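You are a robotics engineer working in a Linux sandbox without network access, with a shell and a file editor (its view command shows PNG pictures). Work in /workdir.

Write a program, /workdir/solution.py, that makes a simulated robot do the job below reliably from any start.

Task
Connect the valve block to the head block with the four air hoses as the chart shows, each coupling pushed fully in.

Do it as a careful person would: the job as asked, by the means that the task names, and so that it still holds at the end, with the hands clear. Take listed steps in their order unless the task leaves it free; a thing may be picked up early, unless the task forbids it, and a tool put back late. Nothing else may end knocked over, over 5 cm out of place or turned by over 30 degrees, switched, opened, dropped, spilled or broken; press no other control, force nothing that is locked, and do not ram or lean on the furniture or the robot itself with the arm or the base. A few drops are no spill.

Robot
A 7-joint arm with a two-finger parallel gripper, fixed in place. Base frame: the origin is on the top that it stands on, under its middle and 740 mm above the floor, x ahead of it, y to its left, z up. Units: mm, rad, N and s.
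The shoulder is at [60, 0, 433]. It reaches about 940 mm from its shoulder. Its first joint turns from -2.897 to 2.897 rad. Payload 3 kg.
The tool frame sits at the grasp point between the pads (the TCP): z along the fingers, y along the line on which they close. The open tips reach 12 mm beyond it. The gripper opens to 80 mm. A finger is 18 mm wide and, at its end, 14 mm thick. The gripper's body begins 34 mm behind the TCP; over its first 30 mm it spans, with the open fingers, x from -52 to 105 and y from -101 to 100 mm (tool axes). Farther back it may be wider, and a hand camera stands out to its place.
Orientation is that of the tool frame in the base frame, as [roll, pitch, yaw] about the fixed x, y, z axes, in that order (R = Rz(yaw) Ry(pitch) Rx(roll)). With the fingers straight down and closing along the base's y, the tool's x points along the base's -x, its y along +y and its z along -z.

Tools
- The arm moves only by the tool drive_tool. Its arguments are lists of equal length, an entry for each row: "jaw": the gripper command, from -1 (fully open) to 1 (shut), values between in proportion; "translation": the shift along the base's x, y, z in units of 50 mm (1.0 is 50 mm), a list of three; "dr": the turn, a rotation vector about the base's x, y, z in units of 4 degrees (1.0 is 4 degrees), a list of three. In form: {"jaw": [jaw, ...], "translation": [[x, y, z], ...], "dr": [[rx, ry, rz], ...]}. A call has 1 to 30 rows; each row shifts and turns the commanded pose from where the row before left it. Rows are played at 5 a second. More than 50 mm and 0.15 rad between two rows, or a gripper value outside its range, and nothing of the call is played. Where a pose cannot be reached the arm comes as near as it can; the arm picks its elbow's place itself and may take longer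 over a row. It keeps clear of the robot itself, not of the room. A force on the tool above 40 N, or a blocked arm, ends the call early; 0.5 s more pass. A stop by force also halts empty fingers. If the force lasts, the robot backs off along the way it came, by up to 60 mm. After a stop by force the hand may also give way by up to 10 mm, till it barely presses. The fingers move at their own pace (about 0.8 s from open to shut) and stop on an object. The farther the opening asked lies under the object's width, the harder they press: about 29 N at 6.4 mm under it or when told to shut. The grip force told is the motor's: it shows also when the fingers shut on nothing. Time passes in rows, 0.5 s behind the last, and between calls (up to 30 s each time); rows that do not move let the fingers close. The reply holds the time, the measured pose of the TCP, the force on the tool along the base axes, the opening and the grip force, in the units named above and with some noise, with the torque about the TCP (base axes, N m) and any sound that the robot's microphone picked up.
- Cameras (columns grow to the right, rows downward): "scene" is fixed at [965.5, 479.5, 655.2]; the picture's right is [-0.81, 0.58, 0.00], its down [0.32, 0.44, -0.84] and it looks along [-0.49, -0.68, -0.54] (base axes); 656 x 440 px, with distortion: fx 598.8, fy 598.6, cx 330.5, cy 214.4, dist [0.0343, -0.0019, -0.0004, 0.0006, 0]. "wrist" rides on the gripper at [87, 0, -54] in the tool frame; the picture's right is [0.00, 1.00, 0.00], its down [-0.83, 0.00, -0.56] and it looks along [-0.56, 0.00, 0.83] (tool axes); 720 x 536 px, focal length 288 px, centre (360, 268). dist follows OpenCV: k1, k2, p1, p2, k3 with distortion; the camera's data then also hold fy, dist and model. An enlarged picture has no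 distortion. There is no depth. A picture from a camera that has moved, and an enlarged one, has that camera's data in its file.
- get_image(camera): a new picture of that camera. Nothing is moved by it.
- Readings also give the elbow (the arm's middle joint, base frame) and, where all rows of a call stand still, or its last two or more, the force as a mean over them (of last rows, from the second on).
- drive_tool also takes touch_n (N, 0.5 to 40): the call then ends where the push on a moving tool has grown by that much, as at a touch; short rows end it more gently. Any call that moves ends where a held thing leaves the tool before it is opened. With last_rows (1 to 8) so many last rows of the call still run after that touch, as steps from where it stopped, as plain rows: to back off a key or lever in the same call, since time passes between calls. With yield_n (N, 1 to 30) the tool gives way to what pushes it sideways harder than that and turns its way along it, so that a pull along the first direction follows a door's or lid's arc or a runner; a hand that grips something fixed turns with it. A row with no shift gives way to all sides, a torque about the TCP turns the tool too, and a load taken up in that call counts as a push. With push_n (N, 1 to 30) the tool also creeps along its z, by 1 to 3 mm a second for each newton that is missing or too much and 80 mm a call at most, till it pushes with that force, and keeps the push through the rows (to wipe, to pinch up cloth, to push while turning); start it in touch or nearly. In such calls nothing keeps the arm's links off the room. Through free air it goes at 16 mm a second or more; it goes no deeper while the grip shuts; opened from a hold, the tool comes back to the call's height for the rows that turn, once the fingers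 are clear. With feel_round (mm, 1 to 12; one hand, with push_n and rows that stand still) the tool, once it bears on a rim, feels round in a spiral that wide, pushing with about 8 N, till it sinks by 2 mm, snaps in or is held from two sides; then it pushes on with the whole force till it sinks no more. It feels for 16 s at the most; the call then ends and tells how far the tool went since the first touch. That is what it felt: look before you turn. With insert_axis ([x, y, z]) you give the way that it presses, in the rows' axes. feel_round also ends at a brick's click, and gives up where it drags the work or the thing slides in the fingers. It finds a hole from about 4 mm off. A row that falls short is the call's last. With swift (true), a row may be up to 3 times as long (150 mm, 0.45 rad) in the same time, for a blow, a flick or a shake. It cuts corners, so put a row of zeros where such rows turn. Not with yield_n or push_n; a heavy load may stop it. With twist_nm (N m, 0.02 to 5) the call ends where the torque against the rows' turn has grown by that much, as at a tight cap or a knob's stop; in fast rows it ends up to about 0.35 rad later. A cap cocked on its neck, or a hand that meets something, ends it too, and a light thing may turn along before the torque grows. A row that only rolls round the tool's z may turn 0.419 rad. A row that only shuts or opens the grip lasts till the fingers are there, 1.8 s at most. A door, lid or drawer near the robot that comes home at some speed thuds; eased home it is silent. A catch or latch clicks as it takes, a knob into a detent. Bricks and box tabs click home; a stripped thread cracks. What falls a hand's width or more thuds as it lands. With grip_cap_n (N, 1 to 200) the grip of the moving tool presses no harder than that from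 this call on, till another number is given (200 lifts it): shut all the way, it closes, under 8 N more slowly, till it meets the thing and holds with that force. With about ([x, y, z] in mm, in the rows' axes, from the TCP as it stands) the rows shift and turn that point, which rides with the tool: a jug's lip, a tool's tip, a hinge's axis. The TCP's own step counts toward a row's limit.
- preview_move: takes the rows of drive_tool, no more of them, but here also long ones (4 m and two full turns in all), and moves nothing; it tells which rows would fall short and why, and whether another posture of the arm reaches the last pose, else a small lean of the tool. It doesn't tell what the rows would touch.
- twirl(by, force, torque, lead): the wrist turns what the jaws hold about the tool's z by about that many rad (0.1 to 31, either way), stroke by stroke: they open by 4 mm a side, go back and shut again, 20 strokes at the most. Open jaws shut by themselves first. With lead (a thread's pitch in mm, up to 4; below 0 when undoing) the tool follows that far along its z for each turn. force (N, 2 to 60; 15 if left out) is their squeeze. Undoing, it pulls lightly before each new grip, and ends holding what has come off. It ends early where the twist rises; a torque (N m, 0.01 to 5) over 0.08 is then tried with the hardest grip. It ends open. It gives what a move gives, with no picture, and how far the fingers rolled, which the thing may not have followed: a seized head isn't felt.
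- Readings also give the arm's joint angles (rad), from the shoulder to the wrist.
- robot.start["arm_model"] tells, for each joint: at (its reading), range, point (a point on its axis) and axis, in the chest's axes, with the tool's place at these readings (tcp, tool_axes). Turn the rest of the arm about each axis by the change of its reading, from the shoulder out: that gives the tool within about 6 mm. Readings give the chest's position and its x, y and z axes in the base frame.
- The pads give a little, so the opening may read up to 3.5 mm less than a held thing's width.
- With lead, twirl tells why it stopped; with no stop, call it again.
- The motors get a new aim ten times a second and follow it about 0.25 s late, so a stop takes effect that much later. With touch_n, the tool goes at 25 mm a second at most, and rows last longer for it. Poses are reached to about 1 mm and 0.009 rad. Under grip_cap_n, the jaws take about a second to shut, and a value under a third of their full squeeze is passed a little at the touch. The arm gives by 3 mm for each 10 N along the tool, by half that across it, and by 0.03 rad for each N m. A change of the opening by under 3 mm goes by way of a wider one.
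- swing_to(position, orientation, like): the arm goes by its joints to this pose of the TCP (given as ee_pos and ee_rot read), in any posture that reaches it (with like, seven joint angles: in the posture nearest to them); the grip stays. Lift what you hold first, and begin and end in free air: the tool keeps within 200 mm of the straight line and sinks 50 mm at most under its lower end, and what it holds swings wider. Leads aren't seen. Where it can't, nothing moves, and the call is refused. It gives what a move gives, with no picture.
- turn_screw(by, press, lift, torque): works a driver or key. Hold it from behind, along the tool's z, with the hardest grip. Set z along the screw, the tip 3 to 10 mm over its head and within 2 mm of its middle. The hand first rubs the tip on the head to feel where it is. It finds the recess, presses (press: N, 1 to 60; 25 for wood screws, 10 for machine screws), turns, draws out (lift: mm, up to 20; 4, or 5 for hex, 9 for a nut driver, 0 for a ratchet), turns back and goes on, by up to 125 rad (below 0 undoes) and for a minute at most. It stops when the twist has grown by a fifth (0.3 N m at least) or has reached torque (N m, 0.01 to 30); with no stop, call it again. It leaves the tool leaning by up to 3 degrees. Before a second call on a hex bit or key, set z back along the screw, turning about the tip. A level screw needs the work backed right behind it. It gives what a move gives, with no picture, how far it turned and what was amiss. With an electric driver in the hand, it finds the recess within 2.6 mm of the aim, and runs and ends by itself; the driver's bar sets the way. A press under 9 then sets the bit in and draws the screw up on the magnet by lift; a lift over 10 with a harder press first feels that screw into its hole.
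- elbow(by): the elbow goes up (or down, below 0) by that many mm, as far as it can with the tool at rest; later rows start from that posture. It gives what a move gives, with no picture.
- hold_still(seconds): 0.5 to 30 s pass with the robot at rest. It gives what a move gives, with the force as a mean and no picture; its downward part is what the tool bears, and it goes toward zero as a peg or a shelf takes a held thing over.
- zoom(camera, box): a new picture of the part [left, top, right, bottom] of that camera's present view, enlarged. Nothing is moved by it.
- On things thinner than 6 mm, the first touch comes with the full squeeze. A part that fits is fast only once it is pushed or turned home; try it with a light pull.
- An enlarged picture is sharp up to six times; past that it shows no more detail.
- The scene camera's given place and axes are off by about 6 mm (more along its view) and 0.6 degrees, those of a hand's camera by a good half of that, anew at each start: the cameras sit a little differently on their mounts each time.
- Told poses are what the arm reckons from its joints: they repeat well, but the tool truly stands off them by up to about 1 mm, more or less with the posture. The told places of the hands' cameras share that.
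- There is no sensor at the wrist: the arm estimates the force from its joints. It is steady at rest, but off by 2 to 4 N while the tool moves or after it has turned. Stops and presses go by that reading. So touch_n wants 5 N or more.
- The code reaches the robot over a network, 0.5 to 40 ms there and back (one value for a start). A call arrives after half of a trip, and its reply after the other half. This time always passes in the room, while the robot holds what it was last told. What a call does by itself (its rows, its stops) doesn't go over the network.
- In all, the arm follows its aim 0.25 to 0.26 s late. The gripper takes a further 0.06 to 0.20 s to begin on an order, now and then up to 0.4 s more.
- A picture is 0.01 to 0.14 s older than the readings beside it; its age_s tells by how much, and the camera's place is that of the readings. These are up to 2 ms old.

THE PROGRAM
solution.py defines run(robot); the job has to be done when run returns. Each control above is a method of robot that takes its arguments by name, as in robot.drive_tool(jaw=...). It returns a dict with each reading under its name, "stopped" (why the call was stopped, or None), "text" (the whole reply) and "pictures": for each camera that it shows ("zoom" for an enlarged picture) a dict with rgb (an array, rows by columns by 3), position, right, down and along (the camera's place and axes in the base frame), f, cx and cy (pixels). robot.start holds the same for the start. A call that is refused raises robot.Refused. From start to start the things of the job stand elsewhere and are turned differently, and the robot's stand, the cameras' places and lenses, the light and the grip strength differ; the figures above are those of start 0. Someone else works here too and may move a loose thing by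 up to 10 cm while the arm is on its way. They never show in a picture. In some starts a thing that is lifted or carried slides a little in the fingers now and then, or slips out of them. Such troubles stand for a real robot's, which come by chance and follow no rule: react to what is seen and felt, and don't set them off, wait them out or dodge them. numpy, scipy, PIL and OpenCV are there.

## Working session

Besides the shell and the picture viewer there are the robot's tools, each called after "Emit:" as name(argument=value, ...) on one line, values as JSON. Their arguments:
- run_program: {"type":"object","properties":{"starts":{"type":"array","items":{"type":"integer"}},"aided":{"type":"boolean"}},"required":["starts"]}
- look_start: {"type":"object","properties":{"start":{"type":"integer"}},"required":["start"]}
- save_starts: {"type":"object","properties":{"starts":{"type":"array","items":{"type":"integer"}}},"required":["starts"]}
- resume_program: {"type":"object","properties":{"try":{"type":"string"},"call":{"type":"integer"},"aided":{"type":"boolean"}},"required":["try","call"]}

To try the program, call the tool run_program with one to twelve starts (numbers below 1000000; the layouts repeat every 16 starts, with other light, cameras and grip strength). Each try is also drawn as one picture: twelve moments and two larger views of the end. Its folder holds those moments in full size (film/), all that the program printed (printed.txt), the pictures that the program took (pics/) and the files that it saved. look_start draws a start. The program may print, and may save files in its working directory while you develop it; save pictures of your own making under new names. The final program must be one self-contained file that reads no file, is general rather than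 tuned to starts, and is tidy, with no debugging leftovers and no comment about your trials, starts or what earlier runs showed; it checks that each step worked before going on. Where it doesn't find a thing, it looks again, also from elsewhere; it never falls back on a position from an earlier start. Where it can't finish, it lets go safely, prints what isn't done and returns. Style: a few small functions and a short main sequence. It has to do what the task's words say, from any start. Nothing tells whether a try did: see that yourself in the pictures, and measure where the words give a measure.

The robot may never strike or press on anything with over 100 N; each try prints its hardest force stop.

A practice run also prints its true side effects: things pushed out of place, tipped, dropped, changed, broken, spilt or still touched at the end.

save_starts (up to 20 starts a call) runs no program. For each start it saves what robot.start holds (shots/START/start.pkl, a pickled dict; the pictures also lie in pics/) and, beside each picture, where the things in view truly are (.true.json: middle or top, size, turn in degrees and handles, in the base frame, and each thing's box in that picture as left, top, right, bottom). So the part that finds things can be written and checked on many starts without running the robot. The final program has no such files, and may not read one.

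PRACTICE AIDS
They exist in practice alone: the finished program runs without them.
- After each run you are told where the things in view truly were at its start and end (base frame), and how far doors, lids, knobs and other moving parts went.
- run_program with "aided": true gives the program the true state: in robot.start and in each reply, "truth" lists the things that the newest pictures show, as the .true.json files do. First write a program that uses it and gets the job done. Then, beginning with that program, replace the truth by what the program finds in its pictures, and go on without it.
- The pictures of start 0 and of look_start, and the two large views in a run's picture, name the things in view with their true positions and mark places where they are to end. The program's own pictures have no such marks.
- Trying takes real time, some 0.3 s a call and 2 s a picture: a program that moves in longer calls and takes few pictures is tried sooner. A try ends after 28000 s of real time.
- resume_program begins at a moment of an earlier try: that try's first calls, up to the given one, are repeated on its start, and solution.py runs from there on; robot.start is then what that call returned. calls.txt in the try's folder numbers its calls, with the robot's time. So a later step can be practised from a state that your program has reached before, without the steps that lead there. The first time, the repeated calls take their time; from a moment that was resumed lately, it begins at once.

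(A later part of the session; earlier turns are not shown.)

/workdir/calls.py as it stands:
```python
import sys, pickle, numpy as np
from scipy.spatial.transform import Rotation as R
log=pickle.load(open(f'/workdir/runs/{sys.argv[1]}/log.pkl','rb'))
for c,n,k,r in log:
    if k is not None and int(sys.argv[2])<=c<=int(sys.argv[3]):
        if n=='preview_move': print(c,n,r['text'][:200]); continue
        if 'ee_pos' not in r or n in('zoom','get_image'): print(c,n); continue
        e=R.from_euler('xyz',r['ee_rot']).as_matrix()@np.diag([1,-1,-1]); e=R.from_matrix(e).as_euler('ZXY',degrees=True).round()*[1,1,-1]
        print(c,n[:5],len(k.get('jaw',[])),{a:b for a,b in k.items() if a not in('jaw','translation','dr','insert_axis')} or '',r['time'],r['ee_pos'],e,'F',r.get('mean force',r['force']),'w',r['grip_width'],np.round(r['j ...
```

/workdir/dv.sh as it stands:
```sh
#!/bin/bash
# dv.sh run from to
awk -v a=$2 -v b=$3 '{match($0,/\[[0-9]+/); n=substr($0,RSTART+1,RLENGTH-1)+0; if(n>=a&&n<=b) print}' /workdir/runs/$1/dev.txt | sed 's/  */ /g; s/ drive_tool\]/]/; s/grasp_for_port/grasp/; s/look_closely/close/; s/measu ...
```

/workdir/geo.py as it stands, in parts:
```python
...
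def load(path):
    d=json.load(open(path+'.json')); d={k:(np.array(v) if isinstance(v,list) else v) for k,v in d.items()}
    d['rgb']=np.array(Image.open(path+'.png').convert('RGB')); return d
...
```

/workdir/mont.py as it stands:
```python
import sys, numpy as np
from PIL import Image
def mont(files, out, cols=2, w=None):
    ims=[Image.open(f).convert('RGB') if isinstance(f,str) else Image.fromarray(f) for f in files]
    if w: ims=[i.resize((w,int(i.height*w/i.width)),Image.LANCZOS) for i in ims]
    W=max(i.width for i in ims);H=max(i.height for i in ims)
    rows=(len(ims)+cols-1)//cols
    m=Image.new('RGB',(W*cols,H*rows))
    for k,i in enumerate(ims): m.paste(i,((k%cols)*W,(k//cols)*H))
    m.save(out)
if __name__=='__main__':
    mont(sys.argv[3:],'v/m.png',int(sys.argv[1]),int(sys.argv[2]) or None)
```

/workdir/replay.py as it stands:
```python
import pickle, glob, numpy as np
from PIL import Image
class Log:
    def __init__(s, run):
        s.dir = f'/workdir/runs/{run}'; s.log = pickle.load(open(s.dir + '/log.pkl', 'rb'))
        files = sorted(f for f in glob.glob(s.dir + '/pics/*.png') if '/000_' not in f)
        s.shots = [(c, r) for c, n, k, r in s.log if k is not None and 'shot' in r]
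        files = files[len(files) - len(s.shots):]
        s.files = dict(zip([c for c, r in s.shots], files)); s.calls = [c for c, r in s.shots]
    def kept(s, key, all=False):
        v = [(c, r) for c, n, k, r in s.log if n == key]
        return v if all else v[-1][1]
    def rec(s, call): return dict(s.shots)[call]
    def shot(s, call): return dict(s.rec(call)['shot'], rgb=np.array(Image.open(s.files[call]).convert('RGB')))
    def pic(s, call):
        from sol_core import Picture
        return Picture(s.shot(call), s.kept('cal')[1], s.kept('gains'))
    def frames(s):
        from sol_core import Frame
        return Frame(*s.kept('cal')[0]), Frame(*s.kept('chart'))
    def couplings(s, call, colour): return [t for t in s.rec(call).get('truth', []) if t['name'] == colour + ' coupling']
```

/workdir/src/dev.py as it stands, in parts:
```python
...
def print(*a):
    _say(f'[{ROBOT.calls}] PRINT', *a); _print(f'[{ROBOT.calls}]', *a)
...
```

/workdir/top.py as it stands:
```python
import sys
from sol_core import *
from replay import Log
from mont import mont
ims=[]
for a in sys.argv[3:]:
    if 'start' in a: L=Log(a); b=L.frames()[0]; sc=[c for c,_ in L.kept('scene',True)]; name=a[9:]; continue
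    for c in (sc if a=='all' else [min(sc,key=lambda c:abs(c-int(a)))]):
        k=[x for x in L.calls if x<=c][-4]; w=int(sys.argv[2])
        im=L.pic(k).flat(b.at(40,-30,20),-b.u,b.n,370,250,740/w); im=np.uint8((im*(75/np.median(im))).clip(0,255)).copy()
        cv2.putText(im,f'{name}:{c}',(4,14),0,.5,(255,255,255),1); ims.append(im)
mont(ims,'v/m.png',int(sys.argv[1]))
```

```bash
cd /workdir && python3 calls.py 012_start1 254 278 j | grep -v "preview\|zoom\|get_im" | sed 's/F \[[^]]*\]//; s/  */ /g' | cut -c1-170; python3 calls.py 012_start0 310 333 j | grep -v "preview\|zoom\|get_im" | sed 's/F \[[^]]*\]//; s/  */ /g'| cut -c1-170
```

```text
254 drive 5 364.5 [633.3, -98.5, 329.9] [-90. 0. 48.] w 27.4 [ 0.63 0.34 -0.64 2.07 -0.8 0.98 -1.03]
256 swing 0 {'position': [633.3, -98.5, 329.9], 'orientation': [-3.138, -0.838, -1.571], 'like': [np.float64(-0.16910550952000275), 0, 0, 2.07, -0.796, 0.981, -1.031]} 36
258 drive 14 372.0 [195.8, -274.2, 123.2] [-152. 0. -10.] w 27.4 [ 1.32 -0.31 -2.54 2.94 0.13 -0.03 -1.85]
259 drive 4 373.3 [204.4, -269.8, 69.3] [-153. -0. -10.] w 27.4 [ 1.56 -0.55 -2.76 2.86 0.14 -0.21 -1.87]
260 drive 2 374.2 [205.4, -272.0, 70.0] [-152. 0. -10.] w 27.4 [ 1.55 -0.55 -2.75 2.85 0.14 -0.19 -1.88]
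261 drive 2 375.1 [205.4, -270.7, 69.7] [-152. -0. -10.] w 27.4 [ 1.55 -0.55 -2.75 2.85 0.14 -0.2 -1.88]
264 drive 4 377.7 [216.2, -265.2, 69.3] [-169. 0. -0.] w 33.3 [ 1.91 -0.55 -2.81 2.81 0.71 -0.26 -1.83]
265 drive 10 {'touch_n': 12} 380.4 [216.0, -264.7, 14.0] [-169. 0. 0.] w 33.3 [ 1.86 -0.79 -2.79 2.69 0.7 -0.4 -1.89]
266 drive 1 381.5 [215.6, -265.0, 14.1] [-169. 0. 0.] w 14.8 [ 1.86 -0.79 -2.79 2.69 0.7 -0.4 -1.89]
267 drive 4 382.8 [215.7, -265.2, 68.9] [-169. 0. 0.] w 14.8 [ 1.94 -0.55 -2.82 2.8 0.79 -0.24 -1.9 ]
268 drive 14 386.8 [430.8, -8.6, 90.0] [-90. -0. 0.] w 14.8 [ 2.51 -0.81 -2.35 2.34 1.84 -0.57 -3.47]
269 drive 11 {'touch_n': 16} 389.8 [430.5, -9.1, 31.8] [-90. -0. 0.] w 14.8 [ 2.65 -0.9 -2.51 2.32 1.62 -0.49 -3.26]
271 drive 4 392.5 [431.1, -30.4, 31.7] [-90. -0. 1.] w 14.8 [ 2.6 -0.91 -2.51 2.31 1.64 -0.5 -3.34]
272 drive 3 {'push_n': 18, 'feel_round': 4} 396.1 [431.8, -47.5, 32.0] [-89. 0. 0.] w 14.8 [ 2.55 -0.91 -2.51 2.31 1.63 -0.48 -3.39]
273 drive 5 397.6 [431.8, -46.5, 31.9] [-89. 0. 0.] w 14.8 [ 2.55 -0.91 -2.51 2.31 1.62 -0.49 -3.37]
274 drive 1 398.3 [431.8, -46.4, 32.0] [-89. 0. -0.] w 14.8 [ 2.55 -0.91 -2.5 2.31 1.62 -0.49 -3.38]
275 drive 1 399.2 [431.7, -46.5, 32.0] [-89. 0. -0.] w 26.9 [ 2.55 -0.91 -2.5 2.31 1.62 -0.49 -3.38]
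276 drive 3 400.3 [431.6, -46.3, 90.0] [-89. 0. 0.] w 26.9 [ 2.42 -0.8 -2.35 2.33 1.84 -0.56 -3.6 ]
277 drive 4 401.3 [430.6, -45.4, 108.8] [-89. 0. 0.] w 26.9 [ 2.39 -0.76 -2.32 2.34 1.92 -0.57 -3.66]
278 drive 9 402.0 [435.5, -42.6, 115.2] [-89. 1. 1.] w 26.9 [ 2.4 -0.75 -2.31 2.34 1.92 -0.58 -3.64]
311 drive 18 455.7 [294.2, -261.6, 124.0] [157. 0. -10.] w 32.8 [-1.25 0.42 0.11 2.56 -2.05 -0.08 1.31]
312 drive 4 457.0 [303.5, -265.8, 69.6] [157. 0. -10.] w 32.8 [-1.43 0.63 0.3 2.45 -2.2 0.07 1.41]
315 drive 2 459.2 [303.3, -265.8, 72.7] [159. -0. -10.] w 32.8 [-1.42 0.63 0.29 2.44 -2.2 0.04 1.38]
316 drive 2 460.1 [304.5, -265.2, 71.4] [159. 0. -10.] w 32.8 [-1.41 0.63 0.29 2.44 -2.2 0.06 1.39]
317 drive 2 461.0 [304.1, -266.1, 72.5] [159. 0. -10.] w 32.8 [-1.41 0.62 0.29 2.44 -2.2 0.05 1.38]
318 drive 10 {'touch_n': 12} 463.7 [313.1, -269.3, 18.8] [159. -0. -10.] w 32.8 [-1.47 0.82 0.34 2.33 -2.28 0.15 1.4 ]
319 drive 1 464.6 [313.2, -269.2, 18.9] [159. -0. -10.] w 14.6 [-1.47 0.82 0.34 2.33 -2.28 0.15 1.4 ]
320 drive 4 465.9 [304.4, -264.7, 72.1] [159. -0. -10.] w 14.6 [-1.41 0.63 0.29 2.44 -2.2 0.04 1.38]
321 drive 16 469.6 [382.5, -18.1, 90.3] [-90. -0. -10.] w 14.6 [-0.3 0.61 -0.01 2.36 -2.51 -0.28 0.63]
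322 drive 11 {'touch_n': 16} 472.5 [382.6, -7.0, 35.6] [-90. -0. -10.] w 14.6 [-0.39 0.77 0.08 2.3 -2.47 -0.17 0.56]
324 drive 4 475.0 [382.5, -26.2, 36.6] [-90. -0. -11.] w 14.6 [-0.43 0.78 0.07 2.28 -2.48 -0.2 0.53]
325 drive 2 475.9 [382.3, -26.8, 36.8] [-90. 0. -10.] w 14.6 [-0.45 0.77 0.08 2.29 -2.48 -0.18 0.53]
326 drive 3 {'push_n': 18, 'feel_round': 4} 479.7 [382.1, -44.6, 37.1] [-90. -0. -12.] w 14.6 [-0.5 0.79 0.07 2.26 -2.5 -0.23 0.48]
327 drive 5 481.2 [382.3, -43.2, 36.9] [-90. -0. -12.] w 14.6 [-0.49 0.78 0.07 2.27 -2.49 -0.22 0.48]
328 drive 1 481.9 [382.3, -43.3, 37.1] [-90. -0. -12.] w 14.6 [-0.5 0.78 0.07 2.27 -2.49 -0.22 0.48]
329 drive 1 482.8 [382.2, -43.3, 37.1] [-90. -0. -12.] w 26.6 [-0.5 0.78 0.07 2.27 -2.49 -0.22 0.48]
330 drive 3 483.9 [382.4, -54.3, 88.8] [-90. 0. -12.] w 26.6 [-0.42 0.64 -0.02 2.33 -2.5 -0.33 0.5 ]
331 drive 4 485.2 [382.0, -54.5, 170.1] [-90. 0. -12.] w 26.6 [-0.24 0.41 -0.18 2.39 -2.57 -0.5 0.64]
332 drive 9 486.3 [437.6, -43.0, 208.4] [-90. 1. -3.] w 26.6 [ 0.07 0.39 -0.28 2.22 -2.85 -0.57 1.13]
333 drive 1 487.0 [437.5, -43.0, 208.4] [-90. 1. -3.] w 26.6 [ 0.07 0.38 -0.28 2.22 -2.85 -0.57 1.13]
```

```bash
cd /workdir && cat > flips.py <<'EOF'
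import sys,pickle,numpy as np
for run in sys.argv[1:]:
    log=[x for x in pickle.load(open(f'/workdir/runs/{run}/log.pkl','rb')) if x[2] is not None and 'joint angles' in x[3] and x[1] in('drive_tool','swing_to')]
    was=False
    for i,(c,n,k,r) in enumerate(log):
        q=np.array(r['joint angles']); f=abs(q[2])>1.3 or abs(q[4])>1.7
        if f!=was:
            p=log[i-1][3]; print(run[9:],c,n[:5],'flip' if f else 'back',np.round(p['ee_pos']),np.round(p['joint angles'],1),'->',np.round(r['ee_pos']),q.round(1))
        was=f
EOF
python3 flips.py 012_start0 012_start1 012_start2 012_start5 012_start7 012_start11 011_start0 011_start7 011_start11 | sed 's/  */ /g; s/\[ /[/g; s/\. / /g'; python3 - <<'EOF'
import pickle
log=pickle.load(open('/workdir/runs/012_start1/log.pkl','rb'))
print([ (r['text'][:300],r['joint angles']) for c,n,k,r in log if n=='swing_to'][-1])
print([ r['text'][:500] for c,n,k,r in log if n=='preview_move' and 'fall short' in r['text']][:2])
EOF
```

```text
0 41 drive flip [268 -217 125.] [-0.5 0.2 -0.3 2.9 -0.4 0.2 -0.5] -> [199 -156 72.] [-1 0.5 -0.1 2.8 -1.9 0.1 0.8]
0 50 drive back [202 -153 72.] [-1 0.5 -0 2.8 -1.9 0.1 0.8] -> [258 3 90.] [-0.7 0.4 0.4 2.9 -1.2 0.4 -0.6]
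0 311 drive flip [537 -97 330.] [-0.2 0 0.2 2.4 -1 1.1 -0.8] -> [294 -262 124.] [-1.3 0.4 0.1 2.6 -2.1 -0.1 1.3]
1 258 drive flip [633 -99 330.] [0 0.3 0 2.1 -1 1.1 -0.9] -> [196 -274 123.] [1.3 -0.3 -2.5 2.9 0.1 -0 -1.9]
2 222 drive flip [360 -18 140.] [-0.1 0.2 -0 3 -0.3 0 -1.3] -> [290 -15 84.] [-0.6 0.5 0.2 2.8 -2.2 0.1 0.3]
2 226 drive back [290 -14 90.] [-0.6 0.4 0.2 2.8 -2.2 0.1 0.2] -> [360 -19 171.] [-1 0 0.9 3 -0 0.1 -1.5]
0 33 drive flip [405 3 329.] [1.3 -0.6 -1 2.7 -1.1 1.4 -0.6] -> [625 24 329.] [2.4 -0.5 -2 2 -1 1.4 -0.8]
0 39 drive back [515 -117 329.] [1.9 0 -1.9 2.5 -1 1 -0.9] -> [262 -221 123.] [0.7 0.8 -1.1 2.8 1.7 0.7 -1.9]
0 40 drive flip [262 -221 123.] [0.7 0.8 -1.1 2.8 1.7 0.7 -1.9] -> [199 -153 68.] [0.7 0.9 -0.8 2.9 2.1 0.7 -2.2]
0 48 drive back [198 -153 69.] [0.7 0.9 -0.8 2.9 2.1 0.7 -2.2] -> [259 -1 91.] [1.3 0.6 -0.8 2.9 1.4 0.6 -2.5]
0 49 drive flip [259 -1 91.] [1.3 0.6 -0.8 2.9 1.4 0.6 -2.5] -> [240 -2 32.] [1.1 0.8 -0.5 2.8 1.7 0.6 -2.7]
0 57 drive back [240 -39 32.] [1 0.9 -0.6 2.8 1.7 0.6 -2.9] -> [259 -42 89.] [1.1 0.6 -0.8 2.9 1.4 0.6 -2.7]
0 58 drive flip [259 -42 89.] [1.1 0.6 -0.8 2.9 1.4 0.6 -2.7] -> [361 21 330.] [2.4 1.2 -1.8 2.9 0.6 1.1 -1.8]
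0 66 drive back [471 -99 330.] [1.8 1.2 -1.6 2.7 0.5 0.7 -1.9] -> [574 -165 124.] [0.4 0.9 -0.8 1.9 0.7 1.1 -0.5]
0 76 drive flip [586 -175 76.] [0.3 1 -0.7 1.8 0.7 1 -0.5] -> [383 -22 330.] [2.5 0.7 -2.2 2.9 -0 0.8 -1.4]
0 78 drive back [383 -22 330.] [2.5 0.7 -2.2 2.9 -0 0.8 -1.4] -> [604 -2 330.] [1.3 0.5 -1.2 2.2 -0.2 0.9 -1.3]
0 80 drive flip [604 -2 330.] [1.3 0.5 -1.2 2.2 -0.2 0.9 -1.3] -> [493 -142 330.] [1.6 0.6 -1.7 2.6 -0.5 0.6 -1.2]
0 95 drive back [402 20 334.] [2.5 0.6 -2.1 2.8 -0.1 0.9 -1.3] -> [623 40 335.] [1.3 0.5 -1.1 2.1 -0.2 1 -1.3]
0 97 drive flip [623 40 335.] [1.3 0.5 -1.1 2.1 -0.2 1 -1.3] -> [512 -100 335.] [1.7 0.5 -1.7 2.5 -0.6 0.8 -1.2]
11 36 drive flip [564 -119 329.] [1.2 0.3 -1.3 2.3 -0.7 0.8 -1.1] -> [360 -15 124.] [2 -0.4 -2.4 2.8 -1.5 0.3 1.1]
('time: 367.6\nee_pos: [633.0, -99.2, 330.2]\nee_rot: [-3.138, -0.834, -1.57]\nforce: [0.7, 0.7, -2.2]\nwrist_torque: [-0.52, 0.07, -0.14]\ngrip_width: 27.4\ngrip_force: 0.1\njoint angles: [0.031, 0.283, 0.007, 2.051, -0.977, 1.108, -0.935]\nelbow: [227.1, 6.0, 714.0]\nchest position: [-0.1, -0.0, 432.9]\nchest', [0.031, 0.283, 0.007, 2.051, -0.977, 1.108, -0.935])
[]
```

```bash
cd /workdir && python3 ins.py bad 012_start0 012_start2 012_start5 012_start7 012_start11 | sed 's/  */ /g'; python3 calls.py 012_start5 177 184 | sed 's/  */ /g'; python3 - <<'EOF'
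import pickle,numpy as np
for run in ('012_start7','012_start0'):
  log=[x for x in pickle.load(open(f'/workdir/runs/{run}/log.pkl','rb')) if x[2] is not None]
  for i,(c,n,k,r) in enumerate(log):
    if 'feel_round' in k and 'snap' in r['text']:
        F=lambda r: np.array(r.get('mean force',r['force']))
        print(c,F(log[i-1][3])[1],F(r)[1],F(log[i+1][3])[1],round(log[i+1][3]['ee_pos'][1]-r['ee_pos'][1],1),r['grip_width'],r['grip_force'],end=' | ')
EOF
```

```text
0 247 g 3 it sank and bears again, or hold [5.9 0.8] -6 end [2.3 7.3 2. ] [1.8, -9.3, 2.2] gave 4.0 err [-0.2 1. 6.2] p24/-10 yaw -4
0 255 g 3 it sank and bears again, or hold [11.5 -2.5] -8 end [2. 0.4 0.7] [1.6, -5.0, 1.5] gave 3.9 err [ 0.6 -7.9 9. ] p2/-35 yaw -15
0 263 g 3 hold [ 7.4 -1.1] -11 end [-4.7 2. 8.2] [-5.7, -3.2, 7.9] gave 1.9 err [ 0.1 -4.8 7.8] p4/-37 yaw -17
012_start0 7 snaps
2 138 y 7 it sank and bears again, or hold [10.5 10. ] 4 end [ 4.1 -14.4 9.5] [3.9, -26.5, 10.6] gave 5.1 err [ 0.8 -1.7 2.5] p2/-12 yaw 25
2 145 y 7 it sank and bears again, or hold [ 8.2 12.1] -1 end [ -0.1 -11.3 6.6] [0.5, -13.0, 6.5] gave 5.0 err [ 1.5 -4.1 6.3] p5/-41 yaw 52
2 152 y 7 it sank and bears again, or hold [ 6.5 13.4] 1 end [ 0.7 -10.1 5.9] [0.8, -12.2, 5.8] gave 4.7 err [ 1. -3.9 5.4] p-2/-49 yaw 55
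2 459 b 1 it sank and bears again, or hold [-4.2 13.3] -1 end [2.2 0.9 3. ] [2.6, -17.1, 2.8] gave 4.8 err [ 0.2 6.2 -2.8] p19/-11 yaw 3
2 466 b 1 hold [-6.1 20.6] 2 end [0. 2.5 1.4] [-0.3, 0.1, 1.1] gave 1.7 err [ 0.7 4.7 -4. ] p-3/-58 yaw 11
2 473 b 1 hold [-8.9 23.4] 14 end [-0. 2.4 1.4] [-0.6, 0.1, 1.4] gave 0.7 err [-0.3 4.9 -6. ] p-11/-67 yaw 11
012_start2 7 snaps
5 173 g 5 hold [3.3 8.3] 20 end [-1.2 11.2 0.6] [-1.8, -1.0, 0.5] gave 1.4 err [ 0.5 -0.7 3.7] p-1/-10 yaw 1
5 181 g 5 hold [-2.1 11.7] 22 end [-2.3 -2.9 3.2] [-2.5, -19.0, 3.0] gave 0.2 err [0.1 3.2 0.1] p-2/-15 yaw 2
012_start5 7 snaps
7 341 b 1 it sank and bears again, or hold [ 1.9 10.4] 9 end [ 2.2 -6.6 6. ] [2.9, -21.2, 6.4] gave 4.9 err [-0.4 1.9 1.2] p4/-7 yaw 3
7 349 b 1 it sank and bears again, or hold [0.4 9.6] -1 end [-0.7 -5.2 4.8] [-2.0, -23.0, 2.8] gave 5.1 err [-0.5 -3.2 7.2] p11/-46 yaw 26
7 355 b 1 it sank and bears again, or hold [-1.7 11.2] 5 end [ 0.4 -2.9 3.4] [0.5, -7.9, 2.2] gave 4.6 err [ 0.3 -1.8 4.1] p-6/-52 yaw 29
7 460 b 1 it sank and bears again, or hold [5.2 8.3] 5 end [0.4 8.4 3.1] [-0.3, -7.2, 2.5] gave 0.1 err [-0.1 2.9 0.6] p-10/-19 yaw 49
012_start7 8 snaps
11 323 g 3 it sank and bears again, or hold [4.6 6. ] 0 end [-0.1 5.1 0.7] [0.0, -4.2, 0.6] gave 5.1 err [ 0.1 -0.9 0.1] p0/0 yaw 0
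11 329 g 3 it sank and bears again, or hold [4.6 6. ] 0 end [-0. 5.3 0.2] [0.0, -3.9, 0.1] gave 4.4 err [-0.3 -1.3 0.2] p-0/0 yaw 0
11 336 g 3 it sank and bears again, or hold [4.2 5.9] -0 end [-0.2 5.5 0.7] [0.0, -3.4, 0.3] gave 4.5 err [ 0.4 -0.6 0.5] p1/1 yaw -1
11 392 g 3 hold [-8.9 -3.4] -180 end [ 1.3 13.7 -2. ] [1.1, -4.6, -1.9] gave 0.9 err [0.7 2. 9.2] p-29/-3 yaw 11
11 400 g 3 it sank and bears again, or hold [-16.5 -0.9] -171 end [0.5 2.9 4.2] [0.5, -5.3, 4.7] gave 5.3 err [ 0.5 -3.5 4.9] p10/22 yaw -67
11 408 g 3 it sank and bears again, or hold [-9.5 -0.3] 175 end [-0.7 13.2 -0.3] [-0.2, -3.8, 0.0] gave 5.1 err [-0. 3. 6.2] p-14/5 yaw -30
11 478 g 3 it sank and bears again, or hold [4.5 4.4] 7 end [1.2 5.8 0.3] [1.3, -11.6, 0.3] gave 5.3 err [ 0.6 -1.3 0.5] p0/0 yaw 1
11 485 g 3 it sank and bears again, or hold [4.5 4.4] 7 end [ 0.7 5.1 -0.6] [0.5, -12.6, -0.6] gave 4.8 err [-0.1 -1.6 0.6] p0/0 yaw -1
11 491 g 3 it sank and bears again, or hold [4.2 4.2] 5 end [-0.2 6.4 1. ] [-0.2, -3.3, 0.8] gave 4.1 err [ 0.5 -0.9 0.4] p2/1 yaw -5
012_start11 7 snaps
177 zoom
178 drive 5 263.5 [384.5, 66.8, 36.8] [-90. -1. 22.] F [-1.6, 7.1, -1.0] w 15.0 
179 drive 2 264.4 [384.1, 66.9, 37.5] [-90. 0. 22.] F [-1.1, 1.7, 1.4] w 15.0 
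180 drive 2 265.4 [384.4, 68.1, 37.5] [-90. 0. 22.] F [-0.9, -0.7, -0.2] w 15.0 
181 drive 3 {'push_n': 18, 'feel_round': 4} 284.4 [381.7, 47.2, 41.0] [-90. 2. 16.] F [-0.49, 8.57, 1.37] w 15.0 
182 drive 5 285.9 [381.4, 47.4, 40.9] [-90. 2. 17.] F [1.84, -0.24, 3.24] w 15.0 
183 drive 1 286.6 [381.3, 47.2, 41.0] [-90. 2. 16.] F [-1.5, 10.5, 2.8] w 15.0 
184 drive 1 288.0 [381.3, 47.2, 41.0] [-90. 2. 16.] F [-0.53, 0.11, 0.3] w 26.9 
52 0.0 6.02 -9.37 1.9 14.6 36.0 | 82 1.3 7.86 -7.89 0.7 14.6 36.5 | 114 1.9 8.66 -7.13 2.0 14.7 36.1 | 182 1.0 8.14 -9.02 1.2 14.7 36.2 | 211 1.7 7.85 -8.59 1.3 14.7 35.6 | 284 2.6 9.05 -6.0 0.0 14.6 35.5 | 312 1.5 8.05 -7.24 2.1 14.7 36.1 | 468 -0.9 6.65 -9.45 0.1 14.8 36.2 | 55 -0.4 5.81 -8.22 1.9 14.6 28.7 | 87 0.6 11.04 -6.69 1.2 14.6 28.9 | 136 1.7 6.56 -7.98 2.1 14.7 28.9 | 187 1.1 6.95 -9.36 0.3 14.9 28.8 | 218 0.7 6.86 -8.63 2.0 14.7 29.0 | 296 -2.5 6.98 -5.47 2.3 14.7 29.1 | 326 1.3 7.65 -6.17 1.4 14.6 28.8 | 
```

```bash
cd /workdir && grep -n "PRINT" runs/01[012]_*/dev.txt | grep -v "out of reach" | cut -c6-150 | sed 's/dev.txt:[0-9]*://' | awk '!s[substr($0,1,12) substr($0,25,40)]++'; ./dv.sh 012_start11 330 470 150 | head -50; python3 top.py 4 400 012_start11 all
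```

```text
010_start0/[99] PRINT Not done: {0: 'red', 6: 'red', 1: 'blue', 4: 'blue', 2: 'yellow', 7: 'yellow', 3: 'green', 5: 'green'}
010_start11/[50] PRINT Trying again: the yellow coupling did not latch
010_start7/[51] PRINT Trying again: the yellow coupling did not latch
011_start0/[109] PRINT Not done: {0: 'red', 6: 'red', 1: 'blue', 4: 'blue', 2: 'yellow', 3: 'green', 5: 'green'}
011_start7/[45] PRINT Trying again: stopped in row 1: the held thing left the tool; the commanded pose is now the measured one
012_start0/[266] PRINT Trying again: the green coupling did not latch
012_start0/[362] PRINT Not done: {1: 'blue'}
012_start1/[312] PRINT Not done: {1: 'blue'}
012_start11/[44] PRINT Trying again: the hand met something on its way down
012_start11/[339] PRINT Trying again: the green coupling did not latch
012_start11/[429] PRINT Trying again: the hand met something on its way down
012_start11/[506] PRINT Trying again: no loose green coupling is in sight
012_start11/[519] PRINT Not done: {3: 'green'}
012_start2/[155] PRINT Trying again: the yellow coupling did not latch
012_start2/[223] PRINT Trying again: the yellow coupling is not where it was
012_start2/[476] PRINT Trying again: the blue coupling did not latch
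012_start2/[507] PRINT Trying again: no loose blue coupling is in sight
012_start2/[509] PRINT Not done: {1: 'blue'}
012_start5/[393] PRINT Not done: {}
012_start7/[358] PRINT Trying again: the blue coupling did not latch
012_start7/[405] PRINT Trying again: stopped in row 1: the held thing left the tool; the commanded pose is now the measured one
012_start7/[481] PRINT Not done: {}
[333] hold: [4.2 5.9] -0.4 truth [4.5 0.4 6.3] tilt 91
 [336] went: [0.0, -3.4, 0.3] sank
[339] PRINT Trying again: the green coupling did not latch
 [340] stopped in row 3: touch
[351] over: r | y -188,38,33 h278 p14 | g 83,74,26 h301 p24 | b chart [45. -275.]
[351] grasp: green 3 none
[352] clearing_move: [41. 72. 16.] by [-30. 10. 0.]
[372] over: r | y | g 61,127,9 h341 p-5 | b chart [45. -275.]
[373] grasp: green 3 [11.3 8.3] -5.2 open 27.0
[378] close: 63,127,9 h339 p-0 err [1. -0.7 0.7] -0 tilt 90
[379] grasp: green 3 [-13.7 2.8] -150.1 open 27.0
[388] hold: [-8.9 -3.4] -179.7 truth [-16.2 -0.6 3.7] tilt 87
 [392] went: [1.1, -4.6, -1.9]
[396] hold: [-16.5 -0.9] -170.6 truth [-14. -0.5 3.8] tilt 112
 [400] went: [0.5, -5.3, 4.7] sank
[404] hold: [-9.5 -0.3] 175.3 truth [-14.5 0. 5.4] tilt 95
 [408] went: [-0.2, -3.8, 0.0] sank
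[411] PRINT Trying again: the green coupling did not latch
[424] over: r | y -188,39,32 h276 p14 | g 67,55,9 h340 p0 | b chart [45. -275.]
[424] grasp: green 3 none
[425] clearing_move: [63. 109. 13.] by [-70. 30. 0.]
 [429] stopped in row 10: touch
[429] PRINT Trying again: the hand met something on its way down
[440] over: r | y | g 67,53,10 h330 p0 | b chart [45. -275.]
[440] grasp: green 3 none
[441] clearing_move: [45. 97. 13.] by [0. -150. 0.]
[460] over: r | y | g 124,-65,10 h303 p-6 | b chart [45. -275.]
[461] grasp: green 3 [4.6 4.4] 6.2 open 27.0
[466] close: 125,-66,10 h304 p-7 err [0.5 -1.2 -0.1] -28 tilt 83
[467] grasp: green 3 [4.6 4.1] 7.4 open 27.0
```

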